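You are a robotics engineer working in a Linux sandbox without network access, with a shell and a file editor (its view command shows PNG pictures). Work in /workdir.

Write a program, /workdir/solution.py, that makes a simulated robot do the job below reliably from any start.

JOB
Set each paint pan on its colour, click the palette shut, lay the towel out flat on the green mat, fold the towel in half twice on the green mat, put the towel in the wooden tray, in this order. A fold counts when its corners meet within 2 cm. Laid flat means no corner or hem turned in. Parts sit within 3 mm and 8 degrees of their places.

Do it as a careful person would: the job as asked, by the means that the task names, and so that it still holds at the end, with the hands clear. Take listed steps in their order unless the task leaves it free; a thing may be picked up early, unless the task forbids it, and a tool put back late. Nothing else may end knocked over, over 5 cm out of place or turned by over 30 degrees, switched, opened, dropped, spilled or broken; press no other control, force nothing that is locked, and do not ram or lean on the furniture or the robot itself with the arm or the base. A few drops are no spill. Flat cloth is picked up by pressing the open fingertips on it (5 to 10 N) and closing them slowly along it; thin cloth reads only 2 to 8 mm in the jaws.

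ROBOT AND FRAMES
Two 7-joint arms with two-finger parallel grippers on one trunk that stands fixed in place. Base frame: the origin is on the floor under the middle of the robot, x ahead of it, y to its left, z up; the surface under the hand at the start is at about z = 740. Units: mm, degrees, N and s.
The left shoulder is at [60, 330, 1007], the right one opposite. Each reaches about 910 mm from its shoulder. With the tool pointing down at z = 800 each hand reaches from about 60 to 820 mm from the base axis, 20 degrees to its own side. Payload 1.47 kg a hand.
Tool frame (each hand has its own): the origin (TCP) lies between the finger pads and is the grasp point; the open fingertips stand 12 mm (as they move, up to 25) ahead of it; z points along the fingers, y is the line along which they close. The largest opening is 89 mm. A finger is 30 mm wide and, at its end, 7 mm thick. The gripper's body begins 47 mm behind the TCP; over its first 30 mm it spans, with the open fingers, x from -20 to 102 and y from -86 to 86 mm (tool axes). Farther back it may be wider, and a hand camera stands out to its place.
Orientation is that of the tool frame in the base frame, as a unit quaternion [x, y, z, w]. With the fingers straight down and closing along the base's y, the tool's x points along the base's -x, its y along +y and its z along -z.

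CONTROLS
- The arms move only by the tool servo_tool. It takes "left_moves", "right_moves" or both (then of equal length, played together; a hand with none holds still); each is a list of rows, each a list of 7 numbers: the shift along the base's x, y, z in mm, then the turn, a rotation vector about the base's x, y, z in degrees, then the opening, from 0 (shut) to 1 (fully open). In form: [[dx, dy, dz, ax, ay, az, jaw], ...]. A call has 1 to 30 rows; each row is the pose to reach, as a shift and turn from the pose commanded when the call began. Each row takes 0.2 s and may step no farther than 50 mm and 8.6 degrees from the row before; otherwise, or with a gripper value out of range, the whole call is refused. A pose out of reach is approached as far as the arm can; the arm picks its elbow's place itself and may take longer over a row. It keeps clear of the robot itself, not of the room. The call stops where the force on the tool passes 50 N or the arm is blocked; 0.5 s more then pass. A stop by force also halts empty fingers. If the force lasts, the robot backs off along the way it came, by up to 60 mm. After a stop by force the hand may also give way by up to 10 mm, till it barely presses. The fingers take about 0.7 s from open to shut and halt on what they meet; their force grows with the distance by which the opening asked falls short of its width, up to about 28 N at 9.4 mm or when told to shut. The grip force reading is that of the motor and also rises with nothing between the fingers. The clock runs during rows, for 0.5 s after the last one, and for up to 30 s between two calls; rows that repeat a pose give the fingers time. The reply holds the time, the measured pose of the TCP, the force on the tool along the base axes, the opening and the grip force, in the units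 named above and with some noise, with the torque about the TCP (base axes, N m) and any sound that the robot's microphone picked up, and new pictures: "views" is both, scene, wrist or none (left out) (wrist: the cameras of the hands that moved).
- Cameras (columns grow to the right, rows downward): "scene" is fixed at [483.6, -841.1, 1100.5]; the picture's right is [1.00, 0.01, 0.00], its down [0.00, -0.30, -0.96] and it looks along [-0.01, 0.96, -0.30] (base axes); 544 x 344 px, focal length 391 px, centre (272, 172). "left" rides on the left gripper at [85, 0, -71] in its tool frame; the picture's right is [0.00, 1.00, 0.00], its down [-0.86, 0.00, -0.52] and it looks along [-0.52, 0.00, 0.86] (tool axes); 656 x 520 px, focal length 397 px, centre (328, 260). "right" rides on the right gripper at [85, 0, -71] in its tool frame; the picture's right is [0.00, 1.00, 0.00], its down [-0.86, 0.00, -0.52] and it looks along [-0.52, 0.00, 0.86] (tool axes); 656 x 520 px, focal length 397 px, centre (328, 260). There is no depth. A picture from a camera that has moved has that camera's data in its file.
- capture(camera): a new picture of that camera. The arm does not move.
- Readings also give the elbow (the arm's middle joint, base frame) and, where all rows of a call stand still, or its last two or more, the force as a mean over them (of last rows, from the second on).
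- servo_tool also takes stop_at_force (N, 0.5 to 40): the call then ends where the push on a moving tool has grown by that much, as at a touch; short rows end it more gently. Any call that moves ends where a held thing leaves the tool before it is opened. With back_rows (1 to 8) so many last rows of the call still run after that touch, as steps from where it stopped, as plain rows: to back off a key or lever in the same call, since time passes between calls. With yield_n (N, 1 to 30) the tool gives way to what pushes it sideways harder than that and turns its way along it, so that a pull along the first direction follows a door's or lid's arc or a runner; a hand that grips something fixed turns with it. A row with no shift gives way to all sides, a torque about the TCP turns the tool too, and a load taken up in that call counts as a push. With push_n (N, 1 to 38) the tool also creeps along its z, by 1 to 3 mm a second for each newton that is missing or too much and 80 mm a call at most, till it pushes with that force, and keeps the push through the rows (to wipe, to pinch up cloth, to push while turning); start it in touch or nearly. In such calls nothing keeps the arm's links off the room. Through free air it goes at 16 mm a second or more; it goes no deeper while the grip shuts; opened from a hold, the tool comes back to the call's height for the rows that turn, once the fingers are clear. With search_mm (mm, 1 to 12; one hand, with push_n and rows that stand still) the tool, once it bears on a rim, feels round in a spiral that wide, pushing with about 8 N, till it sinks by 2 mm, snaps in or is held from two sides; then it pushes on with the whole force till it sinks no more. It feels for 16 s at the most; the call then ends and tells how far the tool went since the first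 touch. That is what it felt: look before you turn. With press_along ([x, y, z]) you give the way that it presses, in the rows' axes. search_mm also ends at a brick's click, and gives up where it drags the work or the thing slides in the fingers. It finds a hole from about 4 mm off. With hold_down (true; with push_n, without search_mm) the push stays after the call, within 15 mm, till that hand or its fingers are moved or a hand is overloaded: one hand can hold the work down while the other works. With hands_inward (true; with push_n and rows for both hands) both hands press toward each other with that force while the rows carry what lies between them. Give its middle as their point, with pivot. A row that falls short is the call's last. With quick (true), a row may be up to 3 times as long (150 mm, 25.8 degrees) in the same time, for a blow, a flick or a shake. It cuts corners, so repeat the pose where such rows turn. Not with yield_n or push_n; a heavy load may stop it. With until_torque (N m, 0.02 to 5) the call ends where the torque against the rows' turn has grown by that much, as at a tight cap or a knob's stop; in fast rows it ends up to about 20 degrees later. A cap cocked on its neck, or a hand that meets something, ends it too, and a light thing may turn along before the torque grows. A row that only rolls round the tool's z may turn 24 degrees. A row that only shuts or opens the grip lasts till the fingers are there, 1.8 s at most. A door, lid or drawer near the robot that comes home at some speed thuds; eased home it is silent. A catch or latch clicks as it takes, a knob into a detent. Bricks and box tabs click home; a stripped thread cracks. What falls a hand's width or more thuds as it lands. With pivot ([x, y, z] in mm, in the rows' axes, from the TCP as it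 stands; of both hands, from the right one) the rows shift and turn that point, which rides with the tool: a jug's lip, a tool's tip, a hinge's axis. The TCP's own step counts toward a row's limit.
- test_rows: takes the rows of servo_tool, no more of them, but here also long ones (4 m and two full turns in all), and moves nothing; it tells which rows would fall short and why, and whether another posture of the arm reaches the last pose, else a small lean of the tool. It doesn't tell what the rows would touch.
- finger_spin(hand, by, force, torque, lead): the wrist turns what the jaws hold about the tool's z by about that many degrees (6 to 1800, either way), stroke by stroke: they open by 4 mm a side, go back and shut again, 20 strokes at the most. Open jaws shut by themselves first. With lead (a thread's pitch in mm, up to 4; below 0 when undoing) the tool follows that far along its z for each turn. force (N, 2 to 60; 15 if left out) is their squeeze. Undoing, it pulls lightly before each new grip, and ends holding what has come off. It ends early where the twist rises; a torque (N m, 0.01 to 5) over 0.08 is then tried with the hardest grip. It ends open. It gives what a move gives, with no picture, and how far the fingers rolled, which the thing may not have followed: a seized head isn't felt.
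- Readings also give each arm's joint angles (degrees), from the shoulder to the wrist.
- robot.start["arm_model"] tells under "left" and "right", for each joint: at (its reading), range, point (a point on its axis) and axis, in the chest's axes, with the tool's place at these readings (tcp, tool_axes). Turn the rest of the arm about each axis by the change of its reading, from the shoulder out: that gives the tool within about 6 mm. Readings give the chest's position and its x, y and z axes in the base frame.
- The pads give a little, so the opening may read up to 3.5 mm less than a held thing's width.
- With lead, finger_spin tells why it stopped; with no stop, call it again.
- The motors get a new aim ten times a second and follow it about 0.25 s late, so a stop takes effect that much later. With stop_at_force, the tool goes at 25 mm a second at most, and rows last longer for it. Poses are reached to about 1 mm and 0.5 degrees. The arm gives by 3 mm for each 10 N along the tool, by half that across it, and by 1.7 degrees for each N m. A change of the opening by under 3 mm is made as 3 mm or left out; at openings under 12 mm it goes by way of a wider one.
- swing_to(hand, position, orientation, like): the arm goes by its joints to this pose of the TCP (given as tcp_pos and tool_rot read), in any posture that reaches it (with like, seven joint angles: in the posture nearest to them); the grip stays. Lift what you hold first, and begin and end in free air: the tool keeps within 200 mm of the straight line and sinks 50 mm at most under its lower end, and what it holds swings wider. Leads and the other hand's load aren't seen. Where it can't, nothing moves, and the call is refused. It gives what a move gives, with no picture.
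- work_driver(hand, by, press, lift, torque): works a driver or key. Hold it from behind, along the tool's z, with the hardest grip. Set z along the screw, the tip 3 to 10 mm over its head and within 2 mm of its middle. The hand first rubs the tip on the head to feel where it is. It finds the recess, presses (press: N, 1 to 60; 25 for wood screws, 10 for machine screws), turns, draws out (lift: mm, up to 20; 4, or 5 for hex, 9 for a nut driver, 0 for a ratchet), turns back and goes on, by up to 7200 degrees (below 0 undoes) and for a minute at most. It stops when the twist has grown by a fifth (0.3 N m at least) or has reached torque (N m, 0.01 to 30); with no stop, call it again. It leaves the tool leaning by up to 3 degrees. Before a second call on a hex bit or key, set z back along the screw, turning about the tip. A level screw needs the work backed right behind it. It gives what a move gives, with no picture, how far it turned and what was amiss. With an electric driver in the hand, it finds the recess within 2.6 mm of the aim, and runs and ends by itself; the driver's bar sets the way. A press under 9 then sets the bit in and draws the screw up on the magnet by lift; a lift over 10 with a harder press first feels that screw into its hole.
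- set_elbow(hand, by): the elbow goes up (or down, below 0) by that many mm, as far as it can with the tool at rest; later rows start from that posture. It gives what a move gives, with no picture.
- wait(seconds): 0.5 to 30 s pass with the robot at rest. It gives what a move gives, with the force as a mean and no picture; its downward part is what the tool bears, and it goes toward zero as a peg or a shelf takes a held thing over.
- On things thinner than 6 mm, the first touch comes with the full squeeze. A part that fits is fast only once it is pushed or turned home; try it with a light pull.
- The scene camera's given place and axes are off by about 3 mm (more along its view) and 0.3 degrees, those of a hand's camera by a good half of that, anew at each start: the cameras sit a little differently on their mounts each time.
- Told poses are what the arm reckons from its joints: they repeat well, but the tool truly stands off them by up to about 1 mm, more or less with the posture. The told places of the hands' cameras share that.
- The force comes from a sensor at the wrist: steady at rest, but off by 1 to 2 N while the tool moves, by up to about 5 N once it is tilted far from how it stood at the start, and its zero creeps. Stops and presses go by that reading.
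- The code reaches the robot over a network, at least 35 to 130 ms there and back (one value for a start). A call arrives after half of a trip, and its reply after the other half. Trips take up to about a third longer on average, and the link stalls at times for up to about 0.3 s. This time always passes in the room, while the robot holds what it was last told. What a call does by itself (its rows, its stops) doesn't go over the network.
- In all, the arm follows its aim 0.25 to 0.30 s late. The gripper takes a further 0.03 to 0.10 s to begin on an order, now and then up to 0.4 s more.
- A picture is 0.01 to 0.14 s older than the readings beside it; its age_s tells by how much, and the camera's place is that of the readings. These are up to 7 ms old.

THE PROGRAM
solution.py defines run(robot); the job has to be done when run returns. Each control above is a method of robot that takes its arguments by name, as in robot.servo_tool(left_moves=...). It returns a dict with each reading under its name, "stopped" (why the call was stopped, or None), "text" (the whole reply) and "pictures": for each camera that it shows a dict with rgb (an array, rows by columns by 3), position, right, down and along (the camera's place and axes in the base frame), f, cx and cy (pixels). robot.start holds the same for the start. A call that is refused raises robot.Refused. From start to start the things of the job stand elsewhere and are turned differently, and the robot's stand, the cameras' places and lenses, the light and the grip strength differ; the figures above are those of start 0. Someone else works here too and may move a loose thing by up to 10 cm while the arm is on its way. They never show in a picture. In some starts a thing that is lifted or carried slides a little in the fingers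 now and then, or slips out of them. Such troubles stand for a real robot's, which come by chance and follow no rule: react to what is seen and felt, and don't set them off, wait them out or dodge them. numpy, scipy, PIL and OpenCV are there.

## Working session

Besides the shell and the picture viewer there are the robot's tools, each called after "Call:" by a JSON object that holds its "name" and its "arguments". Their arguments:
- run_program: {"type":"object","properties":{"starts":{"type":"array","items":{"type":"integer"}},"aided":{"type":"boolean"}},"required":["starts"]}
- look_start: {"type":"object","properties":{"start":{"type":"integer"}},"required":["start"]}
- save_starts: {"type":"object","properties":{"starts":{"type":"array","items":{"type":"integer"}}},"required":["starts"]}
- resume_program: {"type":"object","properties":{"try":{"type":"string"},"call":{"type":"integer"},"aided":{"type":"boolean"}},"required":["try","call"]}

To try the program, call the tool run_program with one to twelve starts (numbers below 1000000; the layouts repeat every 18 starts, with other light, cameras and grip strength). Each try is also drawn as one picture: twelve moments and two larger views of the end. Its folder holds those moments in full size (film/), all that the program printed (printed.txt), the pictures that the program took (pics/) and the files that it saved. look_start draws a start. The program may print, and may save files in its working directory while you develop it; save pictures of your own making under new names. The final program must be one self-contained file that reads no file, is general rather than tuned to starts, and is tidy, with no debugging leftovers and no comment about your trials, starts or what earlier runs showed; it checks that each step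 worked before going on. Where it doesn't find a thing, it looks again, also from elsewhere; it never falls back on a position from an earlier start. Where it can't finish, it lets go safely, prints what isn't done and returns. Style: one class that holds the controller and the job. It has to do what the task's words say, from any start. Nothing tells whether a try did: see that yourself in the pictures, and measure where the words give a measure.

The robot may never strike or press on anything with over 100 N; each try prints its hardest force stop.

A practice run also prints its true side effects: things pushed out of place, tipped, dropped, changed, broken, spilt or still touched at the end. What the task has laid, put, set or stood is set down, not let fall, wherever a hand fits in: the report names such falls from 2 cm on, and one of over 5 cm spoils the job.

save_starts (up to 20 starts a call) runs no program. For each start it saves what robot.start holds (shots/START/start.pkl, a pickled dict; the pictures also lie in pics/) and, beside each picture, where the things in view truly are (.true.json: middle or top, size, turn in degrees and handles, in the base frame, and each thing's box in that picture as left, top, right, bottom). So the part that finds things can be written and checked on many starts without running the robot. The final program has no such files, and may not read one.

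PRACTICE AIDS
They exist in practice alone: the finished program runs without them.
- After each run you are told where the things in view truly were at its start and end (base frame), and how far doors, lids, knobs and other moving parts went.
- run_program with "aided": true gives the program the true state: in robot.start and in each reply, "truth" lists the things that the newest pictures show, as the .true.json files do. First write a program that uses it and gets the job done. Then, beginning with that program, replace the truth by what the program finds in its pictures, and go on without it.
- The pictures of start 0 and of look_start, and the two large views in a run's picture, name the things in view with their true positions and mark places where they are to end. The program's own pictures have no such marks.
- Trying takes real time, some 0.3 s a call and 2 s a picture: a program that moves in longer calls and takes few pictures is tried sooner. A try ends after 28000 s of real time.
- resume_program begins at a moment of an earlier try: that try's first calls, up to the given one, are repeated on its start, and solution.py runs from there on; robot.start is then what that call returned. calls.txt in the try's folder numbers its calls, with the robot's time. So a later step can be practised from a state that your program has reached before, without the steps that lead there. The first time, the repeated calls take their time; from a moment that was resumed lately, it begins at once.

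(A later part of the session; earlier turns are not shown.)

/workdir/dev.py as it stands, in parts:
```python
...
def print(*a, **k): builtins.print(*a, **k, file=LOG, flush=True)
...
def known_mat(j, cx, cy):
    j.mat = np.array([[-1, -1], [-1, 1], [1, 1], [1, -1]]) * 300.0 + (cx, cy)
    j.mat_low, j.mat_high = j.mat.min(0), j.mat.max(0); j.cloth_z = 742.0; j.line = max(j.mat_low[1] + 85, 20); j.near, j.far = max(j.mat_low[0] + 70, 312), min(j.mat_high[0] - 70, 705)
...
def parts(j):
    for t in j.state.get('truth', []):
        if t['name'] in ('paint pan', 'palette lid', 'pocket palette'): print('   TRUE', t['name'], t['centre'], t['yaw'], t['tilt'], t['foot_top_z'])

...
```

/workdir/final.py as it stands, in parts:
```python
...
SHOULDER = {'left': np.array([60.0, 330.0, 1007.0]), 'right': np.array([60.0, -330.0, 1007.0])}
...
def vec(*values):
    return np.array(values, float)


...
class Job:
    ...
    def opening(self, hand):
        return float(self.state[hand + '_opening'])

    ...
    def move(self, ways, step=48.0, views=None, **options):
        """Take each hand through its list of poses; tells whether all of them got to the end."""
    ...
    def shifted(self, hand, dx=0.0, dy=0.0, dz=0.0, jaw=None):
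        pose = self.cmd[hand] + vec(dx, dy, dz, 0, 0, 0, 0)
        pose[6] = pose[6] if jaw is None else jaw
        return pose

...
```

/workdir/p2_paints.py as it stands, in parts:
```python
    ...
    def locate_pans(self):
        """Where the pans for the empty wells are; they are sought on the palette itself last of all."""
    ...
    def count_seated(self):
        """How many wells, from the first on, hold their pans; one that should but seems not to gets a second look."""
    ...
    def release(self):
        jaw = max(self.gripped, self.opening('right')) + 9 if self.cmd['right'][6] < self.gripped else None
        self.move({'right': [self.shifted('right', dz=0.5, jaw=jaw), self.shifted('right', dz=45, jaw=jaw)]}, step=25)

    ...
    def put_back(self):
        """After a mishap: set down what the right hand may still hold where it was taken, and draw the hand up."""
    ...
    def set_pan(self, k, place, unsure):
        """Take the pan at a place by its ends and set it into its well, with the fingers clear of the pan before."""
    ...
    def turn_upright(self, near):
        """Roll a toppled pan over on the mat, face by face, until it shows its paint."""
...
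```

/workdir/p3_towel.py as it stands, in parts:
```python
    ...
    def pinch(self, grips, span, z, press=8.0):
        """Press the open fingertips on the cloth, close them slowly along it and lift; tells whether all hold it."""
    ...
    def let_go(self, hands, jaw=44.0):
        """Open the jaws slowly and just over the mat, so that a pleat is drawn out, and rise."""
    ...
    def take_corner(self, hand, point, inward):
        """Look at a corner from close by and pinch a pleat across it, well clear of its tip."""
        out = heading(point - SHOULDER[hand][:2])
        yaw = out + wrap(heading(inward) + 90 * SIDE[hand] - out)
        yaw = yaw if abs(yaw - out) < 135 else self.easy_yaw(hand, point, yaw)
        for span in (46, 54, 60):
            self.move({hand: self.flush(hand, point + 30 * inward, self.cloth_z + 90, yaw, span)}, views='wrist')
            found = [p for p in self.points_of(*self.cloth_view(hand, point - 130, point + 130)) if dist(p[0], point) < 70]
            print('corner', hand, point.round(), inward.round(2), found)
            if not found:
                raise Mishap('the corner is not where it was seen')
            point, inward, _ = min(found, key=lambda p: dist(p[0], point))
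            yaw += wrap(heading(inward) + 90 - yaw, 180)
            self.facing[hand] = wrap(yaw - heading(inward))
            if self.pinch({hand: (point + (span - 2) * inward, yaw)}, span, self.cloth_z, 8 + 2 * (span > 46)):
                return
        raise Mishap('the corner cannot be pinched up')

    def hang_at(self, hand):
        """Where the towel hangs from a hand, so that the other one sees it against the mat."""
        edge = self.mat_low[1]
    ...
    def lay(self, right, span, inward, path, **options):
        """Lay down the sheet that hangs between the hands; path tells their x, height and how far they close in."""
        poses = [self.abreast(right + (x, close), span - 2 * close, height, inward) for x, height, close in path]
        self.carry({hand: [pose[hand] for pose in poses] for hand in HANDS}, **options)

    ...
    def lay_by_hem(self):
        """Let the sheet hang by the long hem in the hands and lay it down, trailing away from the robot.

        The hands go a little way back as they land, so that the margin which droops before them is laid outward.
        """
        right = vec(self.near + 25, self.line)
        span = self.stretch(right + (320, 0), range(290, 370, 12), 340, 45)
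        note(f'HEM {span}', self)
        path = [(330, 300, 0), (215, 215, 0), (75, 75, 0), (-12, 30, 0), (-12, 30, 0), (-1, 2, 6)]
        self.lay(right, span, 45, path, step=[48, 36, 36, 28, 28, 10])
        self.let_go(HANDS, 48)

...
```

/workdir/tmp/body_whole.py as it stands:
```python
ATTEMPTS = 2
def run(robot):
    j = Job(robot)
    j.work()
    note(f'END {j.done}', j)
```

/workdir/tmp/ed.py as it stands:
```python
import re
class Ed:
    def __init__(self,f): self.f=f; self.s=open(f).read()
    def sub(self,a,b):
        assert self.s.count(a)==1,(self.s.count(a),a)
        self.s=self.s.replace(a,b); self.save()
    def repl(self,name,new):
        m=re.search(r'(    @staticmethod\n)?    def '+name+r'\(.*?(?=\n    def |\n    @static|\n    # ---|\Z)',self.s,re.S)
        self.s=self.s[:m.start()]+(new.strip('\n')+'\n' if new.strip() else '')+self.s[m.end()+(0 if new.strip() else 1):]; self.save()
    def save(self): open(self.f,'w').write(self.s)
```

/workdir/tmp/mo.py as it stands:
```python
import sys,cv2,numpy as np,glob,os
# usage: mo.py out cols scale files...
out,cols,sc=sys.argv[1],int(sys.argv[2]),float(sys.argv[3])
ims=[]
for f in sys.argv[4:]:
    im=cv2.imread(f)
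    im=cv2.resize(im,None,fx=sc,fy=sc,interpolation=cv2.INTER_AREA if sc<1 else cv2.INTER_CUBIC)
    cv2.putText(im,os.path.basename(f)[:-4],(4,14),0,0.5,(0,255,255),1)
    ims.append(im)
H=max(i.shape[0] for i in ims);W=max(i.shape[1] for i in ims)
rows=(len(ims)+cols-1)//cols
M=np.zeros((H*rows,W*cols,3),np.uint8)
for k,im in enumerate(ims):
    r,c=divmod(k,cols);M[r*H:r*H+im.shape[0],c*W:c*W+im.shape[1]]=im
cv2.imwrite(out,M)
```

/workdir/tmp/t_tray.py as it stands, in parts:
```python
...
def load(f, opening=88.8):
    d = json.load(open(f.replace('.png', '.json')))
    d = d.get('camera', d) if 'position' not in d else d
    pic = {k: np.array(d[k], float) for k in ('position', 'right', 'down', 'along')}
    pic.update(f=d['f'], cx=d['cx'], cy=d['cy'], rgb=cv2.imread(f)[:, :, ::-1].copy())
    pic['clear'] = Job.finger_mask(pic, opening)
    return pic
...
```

```bash
cd /workdir && cat p4_fold.py dev.py body.py mk.sh mkfinal.py tmp/t_pal2.py tmp/lg.sh
```

```text
    # ------------------------------------------------------------------ folding the towel and putting it away

    def fold_lengthwise(self, quad, start):
        """Lift the towel by the middles of its short hems and lay it down doubled, with the right hand at start."""
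        ends = {'right': quad[:2].mean(0), 'left': quad[2:].mean(0)}
        yaw = heading(ends['left'] - ends['right'])
        for span in (46, 54, 60):
            if self.pinch({hand: (ends[hand] - SIDE[hand] * 16 * way(yaw), yaw) for hand in HANDS
                           if not self.has_cloth(hand)}, span, self.cloth_z):
                break
        else:
            raise Mishap('the hems cannot be pinched up')
        half, across = dist(*ends.values()) / 2 - 14.5, way(SLANT + 90)
        middle = start + half * way(SLANT)

        def both(middle, yaw, height, lean):
            return {hand: self.pose(hand, middle + SIDE[hand] * half * way(yaw), self.cloth_z + height, yaw,
                                    lean=lean * way(yaw + 90), give=way(yaw + 90)) for hand in HANDS}

        for poses, step in (
                ([both(quad.mean(0), yaw, 155, 0)] * 2 + [both(middle + 165 * across, SLANT, 155, 25)] * 3, 30),
                ([both(middle + 130 * across, SLANT, 120, 25), both(middle + 35 * across, SLANT, 30, 30),
                  both(middle, SLANT, 9, 30)], 22)):
            self.carry({hand: [pose[hand] for pose in poses] for hand in HANDS}, step=step)
        self.let_go(['left'], 22)
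        self.brush([middle + half * way(SLANT) + 124 * across], way(SLANT + 45), 2)

    def hand_over(self, start):
        """Raise the strip's end by its crease, so that the left hand can take the doubled hem by its faces."""
        crease = vec(*(start + 22 * way(SLANT)), self.cloth_z + 100)
        inward, down = hem_axes(20, 45)
        hem = crease - 16 * inward + 78 * down
        raised = aimed(crease, down, inward, 0, SLANT)
        inward, down = hem_axes(32, 45)

        def bite(depth, jaw, lift=0.0):
            tips = hem + (0, 0, lift) + (depth + ahead(jaw) - ahead(0)) * inward
            return aimed(tips, inward, -down, jaw, SLANT - 90)

        self.carry({'right': raised,
                    'left': [self.pose('left', start + 250 * way(SLANT + 90) + 120 * way(SLANT), 930, SLANT - 45, 50),
                             self.pose('left', start + 170 * way(SLANT + 90), 880, SLANT - 60, 50), bite(-55, 50, 15)]})
        self.move({'left': [bite(-45, 50)] * 3})
        self.move({'left': [bite(20, jaw) for jaw in (50, 50, 25, 0, 0)]}, step=25)
        if not 2.2 < self.opening('left') < 4.5:
            raise Mishap('the doubled hem is not between the fingers')
        loose = self.shifted('right', jaw=16)
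        self.move({'right': [loose, loose - vec(*(35 * axes(loose)[:, 2]), 0, 0, 0, 0),
                             self.pose('right', start + (40, -110), 930, 0, 16)]}, step=[30, 30, 48])

    def fold_across(self):
        """Turn the strip's end over like a page and lay its corners on those of the far end."""
        base, along, across = self.tips('left')[:2], way(SLANT), way(SLANT + 90)

        def page(run, side, height, tilt):
            inward, down = hem_axes(tilt, 0)
            return aimed(vec(*(base + run * along + side * across), self.cloth_z + height), inward, -down, 0, SLANT - 90)

        self.carry({'left': [page(0, 22, 70, 38), page(0, 22, 130, 60), page(15, 22, 185, 80), page(80, 22, 178, 85)]},
                   step=24, views='wrist')
        cloth, bare, xy = self.cloth_view('left', lift=3.0)
        points = xy[cloth & grown(bare, 1)] - base
        points = points[np.linalg.norm(points - 284 * along - 60 * across, axis=1) < 70]
        if not len(points):
            raise Mishap('the far end of the towel is not where it should be')
        corner = points[np.argmax(points @ (along + across))]
        run, side = corner @ along - 18, corner @ across - 51
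        print('far corner', base + corner, run, side)
        self.carry({'left': [page(run - 90, side, 135, 110), page(run - 25, side, 70, 125), page(run, side, 15, 132)]},
                   step=20)
        loose = self.shifted('left', jaw=13)
        self.move({'left': [loose, loose, loose + vec(*(22 * along), 12, 0, 0, 0, 0),
                            self.pose('left', base + run * along, self.cloth_z + 90, jaw=13)]}, step=[20, 20, 15, 40])
        self.brush([base + corner - 24 * along - 36 * across, base + corner - 10 * (along + across)], along, 4)
        return base + corner - 100 * along - 75 * across

    @staticmethod
    def crease_of(points, yaw, slack):
        """From the points of the folded towel: the middle of its last crease, and the way from there to its corners."""
        if len(points) < 3500:
            raise Mishap('the folded towel is not where it should be')
        yaw += wrap(cv2.minAreaRect(points.astype(np.float32))[2] - yaw, 90)
        run, side = points @ way(yaw), points @ way(yaw + 90)
        print('packet', yaw, np.ptp(run), np.ptp(side), len(points))
        if max(abs(vec(np.ptp(run), np.ptp(side)) - np.divide(TOWEL, 2) - 4)) > slack:
            raise Mishap('the folds are not even')
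        middle = np.percentile(side, (2, 98)).mean()
        return run[abs(side - middle) < 15].min() * way(yaw) + middle * way(yaw + 90), yaw

    def wood_view(self, pic):
        """Where a picture shows wood at the height of the tray's rim: the mask and each cell's place."""
        rgb, seen, xy = self.whole_view(pic, self.table + TRAY_TOP, 2.0)
        tint = chroma(cv2.blur(rgb, (3, 3))) - self.grey
        wood = closed(opened(seen & (tint[..., 0] < -0.1) & (tint[..., 1] > 0.08), 1), 3)
        self.show(rgb, wood, seen)
        return wood, xy

    def locate_tray(self):
        """The tray's place, turned so that it points to the mat."""
        for spot in [self.mat_low + (190, -150)] + self.right_of_mat():
            wood, xy = self.wood_view(self.look_down(spot, 430))
            for place in boxes(opened(wood, 5), xy, TRAY, 22):
                print('tray', place)
                return vec(*place[:2], 90 + wrap(place[2] - 90, 180))
        raise Unfinished('the tray was not found')

    def bite_crease(self, crease, yaw, depth):
        """Roll the folded towel's crease back under one fingertip and close the other one on it; returns their place.

        So the hold is on the bottom layer, and the upper ones ride on that without being drawn back.
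        """
        turned, span = yaw - 90, depth + 29

        def bite(inner, jaw, height, rub=0.0):
            return self.pose('right', crease + (inner - jaw / 2) * way(yaw) + rub * way(yaw + 90),
                             self.cloth_z + height + 2.8 - jaw / 32, turned, jaw, lean=3.6 * way(yaw))

        self.move({'right': [bite(depth, span, height) for height in (80, 28, 8, 0, 0, 0)],
                   'left': self.parked('left')}, step=[48] + [30] * 5)
        height = -np.clip(0.3 * (3 - self.force('right')[2]), -4, 3)
        jaws = (*np.arange(span, 12, -5), 0, 0, 0, 0)
        self.carry({'right': [bite(depth + roll, span, height) for roll in (0, 5, 10, 15)]
                    + [bite(depth + 15, jaw, height, 0.6 * (-1) ** k) for k, jaw in enumerate(jaws)]})
        self.carry({'right': [self.shifted('right', dz=12)] * 2})
        note(f'CREASE {self.opening("right")} {self.state["right_finger_force"]}', self)
        return crease + (depth + 15) * way(yaw)

    def tow(self, hold, yaw, tray):
        """Tow the folded towel by its crease, with its corners trailing, off the mat and into the tray."""
        turned = self.cmd['right'][3]

        def towing(xy, height, back, lean):
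            return self.pose('right', xy, self.cloth_z + height, turned + wrap(back - yaw), 0, lean=lean * way(back))

        ends = [hold + 130 * way(yaw), placed(tray, (140, 0))]
        if (ends[0] - ends[1]) @ way(tray[2]) > 40:
            bend = dist(*ends) / 2.6
            tail = interpolate.CubicHermiteSpline((0, 1), ends, [-3 * bend * way(yaw), -3 * bend * way(tray[2])])
            self.carry({'right': [towing(tail(t) + 130 * unit(tail(t, 1)), min(60, 20 + 160 * t), heading(-tail(t, 1)),
                                         min(22, 10 + 96 * t)) for t in np.linspace(0, 1, 9)]}, step=36)
        self.carry({'right': [towing(placed(tray, (run, 0)), height, tray[2], lean)
                              for run, height, lean in ((-30, 50, 35), (-81, 22, 35), (-81, 15, 35))]}, step=24)
        loose, back = self.shifted('right', jaw=16), -way(tray[2])
        self.move({'right': [loose, loose, loose + vec(*(18 * back), 22, 0, 0, 0, 0),
                             loose + vec(*(45 * back), 90, 0, 0, 0, 0)]}, step=[20, 20, 15, 40])

    def check_tray(self, tray):
        """Make sure that the tray is still there and that the folded towel lies within its rim."""
        pic = self.look_down(tray[:2] + (60, 0), 430)
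        cloth, wood = (placed(vec(0, 0, -tray[2]), xy[mask] - tray[:2])
                       for mask, xy in (self.towel_view(pic), self.wood_view(pic)))
        wood = wood[(abs(wood) < np.divide(TRAY, 2) + 25).all(1)]
        print('in tray', len(cloth), cloth.min(0), cloth.max(0), len(wood), np.percentile(wood, (0.5, 99.5), axis=0))
        if len(cloth) < 3500 or len(wood) < 500:
            raise Mishap('the towel does not lie folded in the tray')
        low, high = np.percentile(wood, (0.5, 99.5), axis=0)
        if ((cloth < low - 3) | (cloth > high + 3)).any(1).mean() > 0.01:
            raise Mishap('the towel lies over the rim of the tray')

    def fold_towel(self, quad):
        start = vec(420, np.clip(self.mat_low[1] + 125, 60, 140))
        self.fold_lengthwise(quad, start)
        self.hand_over(start)
        cloth, _, xy = self.survey(self.fold_across())
        return self.crease_of(xy[cloth], SLANT, 16)

    def stow_towel(self, crease, yaw):
        """Take the folded towel into the tray; where it slips out, take its crease again."""
        tray = self.locate_tray()
        for depth in (18, 20, 22, 24):
            try:
                self.tow(self.bite_crease(crease, yaw, depth), yaw, tray)
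                break
            except Mishap as mishap:
                note(f'MISHAP {mishap}', self)
                yaw = self.cmd['right'][3] + 90
                middle = self.tips('right')[:2] + 70 * way(yaw)
                self.move({'right': self.shifted('right', dz=60, jaw=30)})
                cloth, xy = self.towel_view(self.look_down(middle, 430))
                crease, yaw = self.crease_of(xy[cloth], yaw, 35)
                run = (crease - tray[:2]) @ way(tray[2])
                if run < -70:
                    break
                if abs(run - TRAY[0] / 2) < 45:
                    raise
        self.check_tray(tray)

    def tidy_towel(self):
        """Lay the towel out, fold it and put it away; after a mishap, begin again from wherever it lies."""
        for count in range(ATTEMPTS):
            try:
                if count == 0:
                    holder = self.take_towel([self.mat_low + (450, -100), *self.right_of_mat(), vec(450, self.line + 170)])
                else:
                    holder = self.retake_towel((100, 10, 190)[(count - 1) % 3])
                quad = self.lay_out(holder)
                note('FLAT', self)
                self.done = 3
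                packet = self.fold_towel(quad)
                note('FOLDED', self)
                self.done = 4
                return self.stow_towel(*packet)
            except Mishap as mishap:
                note(f'MISHAP {mishap}', self)
                self.done, trouble = 2, mishap
                self.set_down()
        raise Unfinished(trouble)

    # ------------------------------------------------------------------ the whole job

    def work(self):
        """Take the steps in their order; where one cannot be done, let go and tell what is left."""
        try:
            self.find_mat()
            self.fill_palette()
            self.done = 1
            self.shut_palette()
            self.done = 2
            self.tidy_towel()
        except Exception as trouble:
            say(f'Stopped: {trouble}. Not done: {"; ".join(STEPS[self.done:])}.')
            with suppress(Mishap):
                self.put_back() if self.done < 2 else self.set_down()

import time, pickle, builtins
LOG = open('log.txt', 'w') if __import__('os').getcwd().count('runs') else None
def print(*a, **k): builtins.print(*a, **k, file=LOG, flush=True)
def show(self, rgb, mask, seen=None):
    im = np.clip(rgb[:, :, ::-1], 0, 255).astype(np.uint8).copy()
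    if seen is not None: im[~seen] //= 2
    cs, _ = cv2.findContours(mask.astype(np.uint8), cv2.RETR_LIST, cv2.CHAIN_APPROX_NONE)
    cv2.drawContours(im, cs, -1, (0, 0, 255), 1)
    self.shown = getattr(self, 'shown', 0) + 1
    cv2.imwrite(f'v{self.shown:02d}_{self.ncall}.png', im[::-1, ::-1])
def truth(r):
    for t in r.get('truth', []):
        if t['name'] == 'towel':
            T = np.array(t['own_corners'])
            print('    TOWEL', T.astype(int).tolist(), t['lies_open'], t['top_z'], [round(dist(T[a], T[b])) for a, b in ((0, 3), (1, 2), (0, 1), (2, 3), (0, 2), (1, 3))])
            return np.array(t['own_corners'])
def call(self, name, **kw):
    t = time.time(); c0 = self.state['clock']
    try: self.state = r = getattr(self.robot, name)(**kw)
    except self.robot.Refused as refusal:
        print('REFUSED', name, refusal); self.ncall += 0
        raise Mishap(f'a move was refused: {refusal}') from None
    self.ncall += 1
    self.heard += ' '.join(line for line in self.state['text'].split('\n') if line.startswith('heard'))
    notes = [l[:70] for l in r['text'].split('\n') if not l.startswith(('left_', 'right_', 'chest', 'clock', 'left joints', 'right joints'))]
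    print(f"[{self.ncall} {name[:5]} t={r['clock']} +{r['clock']-c0:.1f} real {time.time()-t:.0f}]", *[f"{h[0]} {' '.join(f'{v:g}' for v in self.measured(h).round(1))} F{np.round(self.force(h),1).tolist()} g{r[h+'_finger_force']:.0f} q{[int(r[h+'_joint angles'][i]) for i in (0,1,2,3,4,5,6)]}".replace(', ',',') for h in HANDS if h + '_moves' in kw or kw.get('hand') == h], *notes)
    if r.get('pictures') and not getattr(self, 'quiet', 0): self.T = truth(r)
    return r
def say(t):
    import traceback; builtins.print(t); print(t, traceback.format_exc())
Job.show = show; Job.call = call; Job.ncall = 0
def known_mat(j, cx, cy):
    j.mat = np.array([[-1, -1], [-1, 1], [1, 1], [1, -1]]) * 300.0 + (cx, cy)
    j.mat_low, j.mat_high = j.mat.min(0), j.mat.max(0); j.cloth_z = 742.0; j.line = max(j.mat_low[1] + 85, 20); j.near, j.far = max(j.mat_low[0] + 70, 312), min(j.mat_high[0] - 70, 705)
def gaps(j):
    T = j.T[:, :2]
    print('   GAPS', [round(dist(T[a], T[b])) for a, b in ((0, 3), (1, 2), (0, 1), (2, 3), (0, 2), (1, 3))])
def snap(j, hand, tag, target, r=110, flip=False):
    pic = j.picture(hand)
    u, v = project(pic, target).astype(int)
    im = cv2.copyMakeBorder(pic['rgb'][:, :, ::-1].copy(), 300, 300, 300, 300, 0)
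    im = im[v + 300 - r:v + 300 + r, u + 300 - int(1.3 * r):u + 300 + int(1.3 * r)]
    cv2.imwrite(f's_{tag}.png', im[::-1, ::-1] if flip else im)
def rep(j, tag, u, n):
    print('   UN', tag, (j.T[:, :2] @ u).round().astype(int).tolist(), (j.T[:, :2] @ n).round().astype(int).tolist(), j.T[:, 2].astype(int).tolist())
def halves(j, q):
    order = np.argsort(q @ way(45))
    return q[order[:2]].mean(0), q[order[2:]].mean(0)
def gaps3(j):
    T = j.T
    print('   GAPS3', [round(dist(T[a], T[b])) for a, b in ((0, 3), (1, 2), (0, 1), (2, 3), (0, 2), (1, 3))])

def parts(j):
    for t in j.state.get('truth', []):
        if t['name'] in ('paint pan', 'palette lid', 'pocket palette'): print('   TRUE', t['name'], t['centre'], t['yaw'], t['tilt'], t['foot_top_z'])

def grey(j):
    pic = j.look_down(j.right_of_mat()[0], 430)
    tints = chroma(pic['rgb'][pic['clear']])
    j.grey = np.median(tints[(abs(tints) < 0.2).all(1)], axis=0); print('grey', j.grey)

def note(text, j):
    T = getattr(j, 'T', None)
    g = [round(dist(T[a], T[b])) for a, b in ((0, 3), (1, 2), (0, 1), (2, 3), (0, 2), (1, 3))] if T is not None else ''
    builtins.print(j.ncall, text, g); print('NOTE', j.ncall, text, g)

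def show_tips(self, pic, cloth, seen, found):
    im = pic['rgb'][:, :, ::-1].copy(); im[~seen] //= 2
    cs, _ = cv2.findContours(cloth.astype(np.uint8), cv2.RETR_LIST, cv2.CHAIN_APPROX_NONE); cv2.drawContours(im, cs, -1, (0, 0, 255), 1)
    for f in found:
        for p in f: cv2.circle(im, (int(p[0]), int(p[1])), 4, (0, 255, 255), 1)
    self.shown = getattr(self, 'shown', 0) + 1
    cv2.imwrite(f't{self.shown:02d}_{self.ncall}.png', im[::-1, ::-1][:330])
Job.show_tips = show_tips
ATTEMPTS = 3
def run(robot):
    j = Job(robot)
    j.work()
    note(f'END {j.done}', j)
#!/bin/bash
cd /workdir; cat p0_head.py p1_ctl.py $(ls p2_*.py 2>/dev/null) p3_towel.py $(ls p4_*.py 2>/dev/null) dev.py exp.py body.py > solution.py; python3 -m py_compile solution.py; date
import re
src = ''.join(open(f).read() for f in ('p0_head.py', 'p1_ctl.py', 'p2_paints.py', 'p3_towel.py', 'p4_fold.py'))
src = src.replace('\nclass Job:', '\n\n\nclass Job:').replace('\n\n\n\nclass Job:', '\n\n\nclass Job:')
lines = [l for l in src.split('\n') if not re.match(r'\s*(print|note|self\.show|self\.show_tips)\(', l)]
src = '\n'.join(lines).replace(' say(', ' print(').replace('range(ATTEMPTS)', 'range(6)')
out = src.split('\n')
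for k, l in enumerate(out):
    if l.strip() == 'except Mishap as mishap:':
        body = []
        for m in out[k + 1:]:
            if m.strip() and len(m) - len(m.lstrip()) <= len(l) - len(l.lstrip()): break
            body.append(m)
        if 'mishap' not in ' '.join(body): out[k] = l.replace(' as mishap', '')
src = '\n'.join(out).rstrip('\n') + '\n\n\ndef run(robot):\n    Job(robot).work()\n'
src = re.sub(r'\n(\n    # -----)', r'\n\1', src)
src = re.sub(r'([^\n])\n(    # -----)', r'\1\n\n\2', src)
open('final.py', 'w').write(src)
compile(src, 'final.py', 'exec')
print(len(out), 'lines;', [k + 1 for k, l in enumerate(src.split('\n')) if len(l) > 124])
import sys,re; sys.path.insert(0,'/workdir/tmp')
from t_tray import *
M={0:(490,305),1:(540,255),6:(540,205),8:(490,155),12:(490,255),14:(540,155),17:(490,405)}
for k in (2,4,5,13,15): M[k]=M[0]
for k in (3,7,9,10,11,16): M[k]=(490,205)
for d in sorted(glob.glob('runs/08[2578]_start*')):
    j=job(*M[int(d.split('start')[1])%18]); j.filled=0; j.palette=None; out=[]
    old=re.search(r'marks.*\]\] (\[.*\])',open(d+'/log.txt').read())[1]
    for f in ('007','008'):
        pic=load(f'{d}/pics/{f}_right.png'); p=j.find_palette(pic)
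        if p is None: out.append(None); continue
        k=[]
        for s in (-23,0,23):
            q,sc=j.fit_palette(pic,vec(*placed(p,(s,0)),p[2])); k.append(round(float(sc+j.frame_colour(pic,q).min()/150),2))
        out.append((p.round().tolist(),round(k[1]-max(k[0],k[2]),2)))
    print(d[5:],out,j.frame_colour(pic,p).round(),old)
#!/bin/bash
# lg.sh run_start : log without call lines (keeps notes)
grep -v '^\[[0-9]* ' /workdir/runs/$1/log.txt | sed 's/array//g; s/np.float64//g; s/\(\.[0-9][0-9]\)[0-9]*/\1/g; s/, /,/g' | cut -c1-${2:-150}
grep '^\[[0-9]* ' /workdir/runs/$1/log.txt | grep -i 'out of reach\|stopped\|block' | sed 's/F\[[^]]*\]//g' | cut -c1-260
```

```bash
cd /workdir && cat tmp/t_tray.py | head -30; ls runs/088_start49/pics | head -8; python3 mkfinal.py; python3 - <<'E'
import re
s=open('/workdir/tmp/t_pal2.py').read()
s=s.replace("for f in ('007','008'):\n        pic=load(f'{d}/pics/{f}_right.png')","for f in sorted(glob.glob(d+'/pics/*_right.png'))[1:3]:\n        pic=load(f)")
open('/workdir/tmp/t_pal2.py','w').write(s)
E
time python3 tmp/t_pal2.py
```

```text
import sys, json, glob, numpy as np, cv2
sys.path.insert(0, '/workdir')
import final as F
from final import *
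def load(f, opening=88.8):
    d = json.load(open(f.replace('.png', '.json')))
    d = d.get('camera', d) if 'position' not in d else d
    pic = {k: np.array(d[k], float) for k in ('position', 'right', 'down', 'along')}
    pic.update(f=d['f'], cx=d['cx'], cy=d['cy'], rgb=cv2.imread(f)[:, :, ::-1].copy())
    pic['clear'] = Job.finger_mask(pic, opening)
    return pic
def job(cx, cy):
    j = Job.__new__(Job); j.table = 740.0; j.cloth_z = 742.0
    j.mat = np.array([[-1, -1], [-1, 1], [1, 1], [1, -1]]) * 300.0 + (cx, cy); j.mat_low, j.mat_high = j.mat.min(0), j.mat.max(0)
    return j
if __name__ == '__main__':
  for r, m in (('082_start19', (540, 255)), ('082_start24', (540, 205)), ('082_start32', (540, 155)), ('082_start35', (490, 405)), ('078_start11', (490, 205)), ('069_start13', (490, 305))):
    f = sorted(glob.glob(f'runs/{r}/pics/*_right.png'))[-1]
    pic = load(f); j = job(*m)
    t = chroma(pic['rgb'][pic['clear']]); j.grey = np.median(t[(abs(t) < 0.2).all(1)], axis=0)
    tray = vec(m[0] - 172, m[1] - 455, 90)
    cloth, wood = (placed(vec(0, 0, -tray[2]), xy[mask] - tray[:2]) for mask, xy in (j.towel_view(pic), j.wood_view(pic)))
    wood = wood[(abs(wood) < np.divide(TRAY, 2) + 25).all(1)]
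    print(r, j.grey.round(3), len(cloth), cloth.min(0).round(), cloth.max(0).round(), len(wood), np.percentile(wood, (0.5, 99.5), axis=0).round().tolist())
000_left.json
000_left.png
000_right.json
000_right.png
000_scene.json
000_scene.png
002_left.json
002_left.png
1488 lines; [382, 383, 911, 1006, 1103, 1178, 1187]
082_start19 [([517.0, -117.0, 84.0], 0.62), ([518.0, -119.0, 84.0], 0.5)] [255. 255. 255.] [255. 255. 255.]
082_start24 [([518.0, -202.0, 86.0], 0.37), ([519.0, -202.0, 86.0], 0.27)] [255. 255. 254.] [255. 255. 255.]
082_start32 [([518.0, -252.0, 91.0], 0.57), ([518.0, -252.0, 91.0], 0.46)] [218. 231. 240.] [217. 230. 240.]
082_start35 [([463.0, -11.0, 90.0], 0.45), ([463.0, -11.0, 90.0], 0.45)] [252. 250. 250.] [252. 250. 250.]
085_start20 [([467.0, -111.0, 90.0], 0.57), ([467.0, -111.0, 90.0], 0.58)] [255. 255. 255.] [255. 255. 255.]
085_start21 [([464.0, -209.0, 90.0], 0.42), ([464.0, -210.0, 90.0], 0.43)] [211. 212. 216.] [211. 213. 217.]
085_start22 [([470.0, -125.0, 88.0], 0.48), ([470.0, -125.0, 88.0], 0.4)] [255. 255. 255.] [255. 255. 255.]
085_start23 [([466.0, -108.0, 90.0], 0.42), ([467.0, -107.0, 90.0], 0.47)] [250. 242. 236.] [251. 245. 238.]
085_start25 [([458.0, -228.0, 92.0], 0.53), ([457.0, -229.0, 92.0], 0.58)] [255. 254. 254.] [255. 255. 255.]
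085_start53 [([465.0, -9.0, 90.0], 0.39), ([466.0, -11.0, 90.0], 0.24)] [249. 242. 236.] [250. 243. 238.]
087_start36 [([464.0, -112.0, 90.0], 0.41), ([465.0, -113.0, 90.0], 0.27)] [255. 255. 255.] [255. 255. 255.]
087_start44 [([462.0, -257.0, 90.0], 0.55), ([462.0, -257.0, 90.0], 0.36)] [218. 219. 219.] [219. 219. 220.]
087_start46 [([463.0, -209.0, 90.0], 0.51), ([464.0, -209.0, 90.0], 0.5)] [252. 255. 255.] [255. 255. 255.]
087_start48 [([463.0, -163.0, 94.0], 0.44), ([465.0, -165.0, 94.0], 0.39)] [233. 236. 238.] [234. 237. 239.]
088_start45 [([464.0, -212.0, 90.0], 0.53), ([465.0, -212.0, 90.0], 0.36)] [228. 229. 229.] [229. 229. 230.]
088_start47 [([465.0, -213.0, 90.0], 0.5), ([464.0, -213.0, 90.0], 0.44)] [236. 236. 236.] [238. 238. 237.]
088_start49 [([463.0, -112.0, 90.0], 0.37), ([465.0, -110.0, 90.0], 0.29)] [236. 232. 223.] [235. 231. 220.]
088_start51 [([459.0, -95.0, 90.0], 0.59), ([458.0, -94.0, 90.0], 0.61)] [244. 240. 233.] [243. 240. 231.]
real	0m28.878s
user	0m25.615s
sys	0m4.299s
```

```bash
cd /workdir && tmp/lg.sh 088_start45 200 | grep -n -i 'NOTE\|PINCH\|smooth\|corner' | cut -c1-220; ls runs/088_start45/ | tr '\n' ' '
```

```text
103:PINCH 46 [('right',2.5)]
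114:NOTE 148 TIP [576. 267. 768.] L 428 tw 0 [208,167,187,293,107,384]
115:NOTE 150 BITE left 2.2 [208,167,187,293,107,384]
122:NOTE 157 TRI right top right [(219,1,96,351),(193,-6,98,261)] [249,272,362,307,101,456]
133:NOTE 166 TIP [451.  73. 765.] L 465 tw 0 [189,291,366,194,131,478]
134:NOTE 168 BITE right 2.2 [189,291,366,194,131,478]
142:NOTE 177 TRI right top right [(204,10,96,370),(175,-1,98,257)] [297,265,379,355,125,475]
144:corner right [370. 158.] [1.   0.09] [(([370.59,172.56]),([0.99,0.08]),(99.82))]
145:PINCH 46 [('right',1.4)]
146:NOTE 185 MISHAP the towel slipped out [296,264,383,321,120,477]
149:corner left [371. 215.] [ 0.71 -0.7 ] [(([371.,217.]),([ 0.71,-0.69]),(101.06))]
150:PINCH 46 [('left',4.0)]
161:NOTE 203 TIP [559. 138. 766.] L 371 tw 0 [193,176,203,159,114,335]
162:NOTE 205 BITE right 1.1 [193,176,203,159,114,335]
166:NOTE 210 TRI left top left [(160,-2,97,266)] [278,235,246,201,91,396]
177:NOTE 218 TIP [490. 202. 772.] L 466 tw 0 [290,127,199,374,131,481]
178:NOTE 220 BITE left 1.4 [290,127,199,374,131,481]
184:NOTE 227 TRI left top left [(211,-12,102,379)] [279,292,198,385,208,471]
186:corner left [370. 267.] [ 1.   -0.09] [(([360.59,253.22]),([ 0.99,-0.13]),(101.29))]
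187:PINCH 46 [('left',2.5)]
192:NOTE 238 HEM 324.02 [277,293,194,385,211,465]
194:NOTE 241 sides [364. 296. 360. 287.] 23 [212,268,370,377,420,466]
195:smooth {'left': (([521.,378.]),([665.68,395.70])),'right': (([524., 81.]),([660.72, 94.72]))} 40.50 6128 30
197:NOTE 244 sides [384. 288. 381. 302.] 25 [218,290,384,384,449,468]
198:smooth {'left': (([464.,393.]),([337.99,397.50])),'right': (([466.,104.]),([339.99,104.50]))} 56.88 6715 24
200:NOTE 247 sides [379. 295. 394. 299.] 23 [247,293,394,385,483,464]
201:smooth {'left': (([555.,400.]),([685.77,402.22])),'right': (([539., 84.]),([664.83, 82.51]))} 58.52 6391 17
203:NOTE 250 sides [373. 295. 394. 300.] 11 [266,293,389,388,486,471]
204:smooth {'left': (([445.,409.]),([312.21 ,401.47])),'right': (([438.,115.]),([313.66,103.39]))} 55.38 2295 0
206:NOTE 253 sides [379. 297. 395. 300.] 10 [269,295,392,391,489,475]
208:NOTE 255 sides [393. 294. 392. 301.] 17 [267,295,392,394,489,476]
210:NOTE 257 sides [392. 294. 392. 301.] 17 [267,295,392,394,489,476]
212:NOTE 259 sides [391. 294. 392. 301.] 17 [267,295,392,394,489,476]
213:NOTE 259 MISHAP the towel does not come to lie flat [267,295,392,394,489,476]
216:corner left [590. 422.] [-0.65 -0.76] [(([590.,422.]),([-0.65,-0.75]),(97.67))]
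217:PINCH 46 [('left',2.9)]
224:NOTE 272 TIP [496.  56. 774.] L 421 tw 0 [156,242,292,175,134,395]
225:NOTE 274 BITE right 1.4 [156,242,292,175,134,395]
230:NOTE 280 TRI left top left [(221,-8,97,367),(135,26,121,203)] [219,284,333,380,163,466]
241:NOTE 288 TIP [452. 162. 760.] L 468 tw 0 [274,107,209,394,124,481]
242:NOTE 290 BITE left 1.4 [274,107,209,394,124,481]
250:NOTE 299 TRI left top left [(203,-11,100,365),(137,20,123,218)] [230,293,347,376,148,482]
252:corner left [370. 267.] [ 1.   -0.09] [(([374.59,245.22]),([ 0.99,-0.02]),(103.44))]
253:PINCH 46 [('left',2.5)]
259:NOTE 311 HEM 334.26 [231,294,317,375,146,477]
261:NOTE 315 sides [379. 230. 398. 259.] 31 [202,237,382,348,399,450]
262:smooth {'left': (([494.,372.]),([652.39,387.42])),'right': (([471., 29.]),([641.51, 39.82]))} 11.08 11304 50
264:NOTE 318 sides [398. 210. 406. 298.] 41 [225,291,382,389,446,478]
265:smooth {'left': (([500.,383.]),([363.49,398.61])),'right': (([512., 35.]),([365.41, 46.41]))} 11.33 10933 50
267:NOTE 321 sides [403. 224. 401. 293.] 36 [234,292,383,388,452,480]
268:smooth {'left': (([503.,398.]),([637.96,400.05])),'right': (([500., 48.]),([633.82, 46.06]))} 9.51 9524 43
270:NOTE 324 sides [402. 202. 409. 298.] 46 [228,292,383,390,449,480]
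271:NOTE 324 MISHAP the towel does not come to lie flat [228,292,383,390,449,480]
280:NOTE 328 END 2 [228,292,383,390,449,480]
calls.txt film film.png log.txt pics printed.txt solution.py t02_144.png t03_145.png t04_146.png t05_147.png t06_148.png t08_162.png t09_163.png t10_164.png t11_165.png t12_166.png t17_199.png t18_200.png t19_201.png t20_202.png t21_203.png t23_214.png t24_215.png t25_216.png t26_217.png t27_218.png t40_270.png t41_271.png t42_272.png t44_284.png t45_285.png t46_286.png t47_287.png t48_288.png v01_136.png v07_157.png v13_177.png v14_180.png v15_190.png v16_191.png v22_210.png v28_227.png v29_230.png v30_241.png v31_244.png v32_247.png v33_250.png v34_253.png v35_255.png v36_257.png v37_259.png v38_262.png v39_263.png v43_280.png v49_299.png v50_302.png v51_314.png v52_318.png v53_321.png v54_324.png 
```

```bash
cd /workdir && R=runs/088_start45 && python3 tmp/mo.py tmp/m.png 4 0.62 $R/v28_227.png $R/v30_241.png $R/v31_244.png $R/v32_247.png $R/v33_250.png $R/v34_253.png $R/v35_255.png $R/v37_259.png $R/v49_299.png $R/v51_314.png $R/v52_318.png $R/v54_324.png; ./mk.sh
```

```text
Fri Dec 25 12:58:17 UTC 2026
```

View /workdir/tmp/m.png

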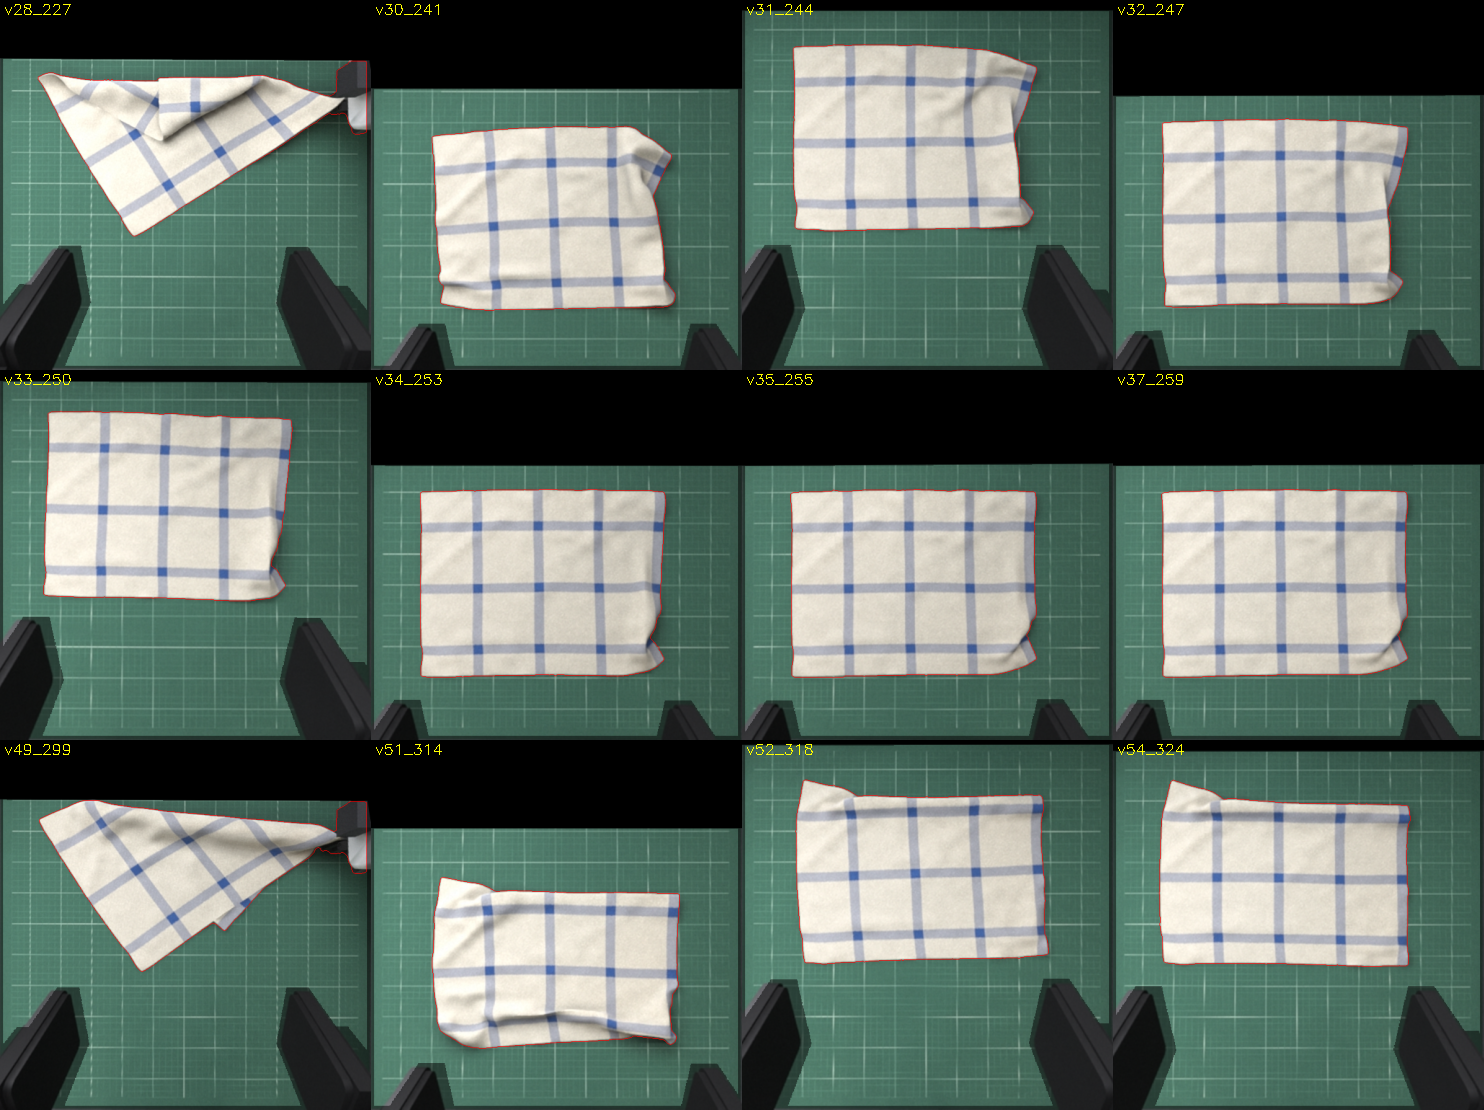

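```bash
cd /workdir && for d in runs/08[2578]_start*; do echo "== $d: $(grep -c 'NOTE.*HEM' $d/log.txt) lays"; grep 'NOTE.*\(MISHAP\|sides\|FLAT\|END\)' $d/log.txt | sed 's/NOTE //; s/ \[[0-9, ]*\]$//; s/sides \[[^]]*\]/s/' | tr '\n' ';' | cut -c1-400; echo; done; grep -h 'ADRIFT' runs/088*/log.txt | head
```

```text
== runs/082_start19: 1 lays
161 s 41;164 s 7;164 FLAT;

== runs/082_start24: 1 lays
184 s 40;187 s 14;190 s 4;190 FLAT;

== runs/082_start32: 1 lays
167 s 57;170 s 6;170 FLAT;

== runs/082_start35: 1 lays
191 s 31;195 s 41;198 s 3;198 FLAT;

== runs/085_start20: 1 lays
211 MISHAP the towel slipped out;274 s inf;278 s inf;281 s inf;284 s inf;287 s inf;290 s inf;293 s inf;293 MISHAP the towel does not come to lie flat;297 END 2;

== runs/085_start21: 2 lays
160 s 13;163 s 6;166 s 13;169 s 5;172 s 4;175 s 4;178 s 4;178 MISHAP the towel does not come to lie flat;235 s 12;238 s 13;241 s 6;241 FLAT;267 END 4;

== runs/085_start22: 1 lays
163 s 28;166 s 9;170 s 8;170 FLAT;199 END 4;

== runs/085_start23: 1 lays
149 s 15;152 s 10;155 s 4;155 FLAT;182 END 4;

== runs/085_start25: 2 lays
147 s 12;150 s 4;153 s 4;156 s 3;159 s 4;162 s 4;165 s 4;165 MISHAP the towel does not come to lie flat;224 s 25;227 s 17;230 s 16;233 s 14;233 MISHAP the towel does not come to lie flat;237 END 2;

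== runs/085_start53: 1 lays
274 s 14;277 s 13;280 s 5;280 FLAT;308 END 4;

== runs/087_start36: 1 lays
150 s 10;153 s 16;156 s 5;156 FLAT;181 END 4;

== runs/087_start44: 1 lays
163 s 23;166 s 9;169 s 6;169 FLAT;193 END 4;

== runs/087_start46: 1 lays
185 s 30;188 s 63;191 s 9;191 FLAT;216 END 4;

== runs/087_start48: 1 lays
149 s 14;152 s 14;155 s 4;155 FLAT;179 END 4;

== runs/088_start45: 2 lays
185 MISHAP the towel slipped out;241 s 23;244 s 25;247 s 23;250 s 11;253 s 10;255 s 17;257 s 17;259 s 17;259 MISHAP the towel does not come to lie flat;315 s 31;318 s 41;321 s 36;324 s 46;324 MISHAP the towel does not come to lie flat;328 END 2;

== runs/088_start47: 1 lays
152 s 19;155 s 7;155 FLAT;179 END 4;

== runs/088_start49: 0 lays
578 END 0;

== runs/088_start51: 1 lays
166 s 9;169 s 8;169 FLAT;193 END 4;

ADRIFT [ -0.5  -0.1 -13. ]
ADRIFT [1.2 1.5 3.8]
ADRIFT [-1.5 -1.3 -3.7]
ADRIFT [ -0.7  -0.4 -11.8]
ADRIFT [ -1.   -0.8 -14.9]
```

```bash
cd /workdir && head -20 runs/050_start8/calls.txt | cut -c1-200; tmp/lg.sh 050_start8 160 | head -40; grep -h PINCH runs/08[2578]*/log.txt | sort | uniq -c | sort -k4 | awk '{$1=$1};1' | tr '\n' ';'; grep -h -A1 'stretch' runs/082_start35/log.txt | grep stretch | tail -5
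```

```text
1 4.8 s servo_tool
2 5.8 s servo_tool
3 10.7 s servo_tool
4 11.7 s servo_tool
5 13.8 s servo_tool
6 15.7 s servo_tool
7 17.4 s servo_tool
8 20.9 s servo_tool
9 21.9 s servo_tool
10 23.4 s servo_tool
11 24.6 s servo_tool
12 26.7 s servo_tool
13 28.2 s servo_tool
14 29.2 s servo_tool
15 32.2 s servo_tool
16 34.2 s servo_tool
17 36.6 s servo_tool
18 38.9 s servo_tool
19 41.3 s servo_tool
20 43.7 s servo_tool
palette [ 466.6 -258.8   90.1] 0.63
palette [ 464.3 -257.6   90.3] 0.75
marks [[76.0,72.0,73.0],[106.0,165.0,107.0],[92.0,128.0,204.0],[153.0,108.0,187.0],[232.0,98.0,91.0],[255.0,166.0,88.0],[255.0,240.0,98.0]] [255. 255. 255.]
[-0.4 -0.4 -0.4 -0.3 -0.3 -0.3 -0. ] 7
[-0.4 -0.4 -0.4 -0.3 -0.3 -0.3 -0. ] 7
near 0 [ 634.2 -304.9  107. ] 0.59 [47. 44. 45.]
MISHAP the fingers do not hold it
palette [ 465.8 -258.4   90.2] 0.79
well 0 [ 4.1 -2.  -2.3] 0.3 [248. 244. 239.] 0.3
palette [ 465.7 -258.5   90.2] 0.79
well 0 [ 4.1 -1.4 -5.9] 0.24 [248. 240. 235.] 0.5
palette [ 465.5 -258.3   90.2] 0.78
well 0 [ 4.1 -1.9 -2.3] 0.35 [244. 236. 231.] 0.5
palette [ 465.4 -258.4   90.2] 0.79
well 0 [ 4.1 -1.6 -2.3] 0.35 [218. 211. 207.] 0.4
near 0 [ 654.5 -119.8   -6.2] 0.15 [ 81. 118.  99.]
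MISHAP the pan is not where it was seen
palette [ 466.7 -258.6   89.9] 0.8
well 0 [ 4.1 -1.9 -2.3] 0.31 [244. 238. 234.] 0.3
palette [ 466.  -258.2   90.2] 0.77
well 0 [ 4.1 -1.8 -2.3] 0.32 [253. 249. 245.] 0.3
palette [ 464.9 -258.4   90.2] 0.76
well 0 [ 4.1 -1.3 -3.5] 0.33 [242. 236. 233.] 0.3
palette [ 465.  -258.1   90.2] 0.77
well 0 [ 4.1 -1.5 -2.7] 0.35 [252. 246. 242.] 0.3
palette [ 466.  -258.2   90.3] 0.78
well 0 [ 4.1 -2.1 -0.3] 0.41 [239. 236. 232.] 0.2
palette [ 465.4 -258.5   90.2] 0.79
well 0 [ 4.1 -1.9 -2.3] 0.36 [240. 233. 227.] 0.5
   TRUE pocket palette [465.0,-260.0,745.0] -90.0 0 [740.0,751.0]
   TRUE paint pan [522.0,-208.0,747.0] -89.0 0 [740.0,755.0]
   TRUE paint pan [529.0,-255.0,747.0] 24.0 0 [740.0,755.0]
   TRUE paint pan [461.0,-329.0,760.0] -85.0 90 [745.0,775.0]
   TRUE paint pan [706.0,-352.0,747.0] 116.0 0 [740.0,755.0]
   TRUE paint pan [577.0,-216.0,747.0] 101.0 0 [740.0,755.0]
   TRUE paint pan [600.0,-167.0,747.0] -162.0 0 [740.0,755.0]
   TRUE paint pan [585.0,-324.0,747.0] -102.0 0 [740.0,755.0]
   TRUE palette lid [568.0,-400.0,750.0] 0.0 0 [740.0,759.0]
[12 servo t=26.7 +2.1 real 4] r 463.5 -326.4 800 90 -0.1 0.1 17.6  g0 q[28,5,-27,-93] stopped in row 6 (right hand): the held thing left the tool; the comma
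1 PINCH 46 [('left', 2.0)];1 PINCH 46 [('left', 2.1)];1 PINCH 46 [('left', 2.3), ('right', 2.3)];1 PINCH 46 [('left', 2.3), ('right', 2.8)];1 PINCH 46 [('left', 2.4), ('right', 2.4)];1 PINCH 46 [('left', 2.4), ('right', 2.7)];1 PINCH 46 [('left', 2.4), ('right', 2.8)];1 PINCH 46 [('left', 2.4), ('right', 2.9)];3 PINCH 46 [('left', 2.5)];1 PINCH 46 [('left', 2.6)];1 PINCH 46 [('left', 2.7), ('right', 2.4)];2 PINCH 46 [('left', 2.7), ('right', 2.7)];2 PINCH 46 [('left', 2.8), ('right', 2.8)];2 PINCH 46 [('left', 2.8)];1 PINCH 46 [('left', 2.9), ('right', 2.9)];1 PINCH 46 [('left', 2.9)];1 PINCH 46 [('left', 3.0), ('right', 3.0)];1 PINCH 46 [('left', 3.2), ('right', 2.9)];1 PINCH 46 [('left', 4.0)];1 PINCH 46 [('right', 0.0)];1 PINCH 46 [('right', 1.4)];2 PINCH 46 [('right', 1.9)];1 PINCH 46 [('right', 11.2)];2 PINCH 46 [('right', 2.1)];1 PINCH 46 [('right', 2.2)];5 PINCH 46 [('right', 2.3)];7 PINCH 46 [('right', 2.4)];3 PINCH 46 [('right', 2.5)];1 PINCH 46 [('right', 2.6)];2 PINCH 46 [('right', 2.7)];3 PINCH 46 [('right', 2.8)];1 PINCH 46 [('right', 2.9)];1 PINCH 54 [('right', 2.9)];2 PINCH 46 [('right', 3.2)];1 PINCH 46 [('right', 3.6)];1 PINCH 46 [('right', 3.8)];stretch 440.0 0.66
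stretch 290 0.99
```

```bash
cd /workdir && python3 - <<'E'
import sys; sys.path.insert(0,'tmp')
from ed import Ed
e=Ed('p3_towel.py')
e.sub("""            if self.pinch({hand: (point + (span - 2) * inward, yaw)}, span, self.cloth_z, 8 + 2 * (span > 46)):
                return
""","""            self.pinch({hand: (point + (span - 2) * inward, yaw)}, span, self.cloth_z, 8 + 2 * (span > 46))
            if self.opening(hand) > 1.75:
                return
            self.move({hand: self.shifted(hand, dz=-22)})
            self.let_go([hand])
""")
e.sub("""        The hands go a little way back as they land, so that the margin which droops before them is laid outward.
""","""        The lower hem is first dragged, which takes any curl out of it. The hands go a little way back as they
        land, so that the margin which droops before them is laid outward.
""")
e.sub("""        path = [(330, 300, 0), (215, 215, 0), (75, 75, 0), (-12, 30, 0), (-12, 30, 0), (-1, 2, 6)]
        self.lay(right, span, 45, path, step=[48, 36, 36, 28, 28, 10])
""","""        farthest = min(SHOULDER['right'][0] + np.sqrt(800 ** 2 - (self.line - SHOULDER['right'][1]) ** 2) - right[0], 395)
        path = [(farthest, 310, 0)] * 3 + [(230, 232, 0), (75, 75, 0), (-12, 30, 0), (-12, 30, 0), (-1, 2, 6)]
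        self.lay(right, span, 45, path, step=[20, 20, 20, 36, 36, 28, 28, 10])
""")
E
cp body.py tmp/body_whole.py
cat > body.py <<'E'
ATTEMPTS = 3
def run(robot):
    j = Job(robot); known_mat(j, 490, 155)
    j.marks = list(np.array([[76.0,72.0,73.0],[106.0,165.0,107.0],[92.0,128.0,204.0],[153.0,108.0,187.0],[232.0,98.0,91.0],[255.0,166.0,88.0],[255.0,240.0,98.0]]))
    j.white = vec(255, 255, 255); j.palette = vec(464.3, -257.6, 90.3)
    j.release()
    places = j.locate_pans(); print(places.keys())
    for _ in range(2):
        try:
            if 0 not in places:
                j.turn_upright(vec(463.5, -326.4, 0))
            else:
                j.set_pan(0, places[0], True); break
        except Mishap as m:
            print('MISHAP', m); j.put_back()
        places = j.locate_pans(); print(places.keys()); parts(j)
    print(j.count_seated()); parts(j)
E
./mk.sh
```

```text
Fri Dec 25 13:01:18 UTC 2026
```

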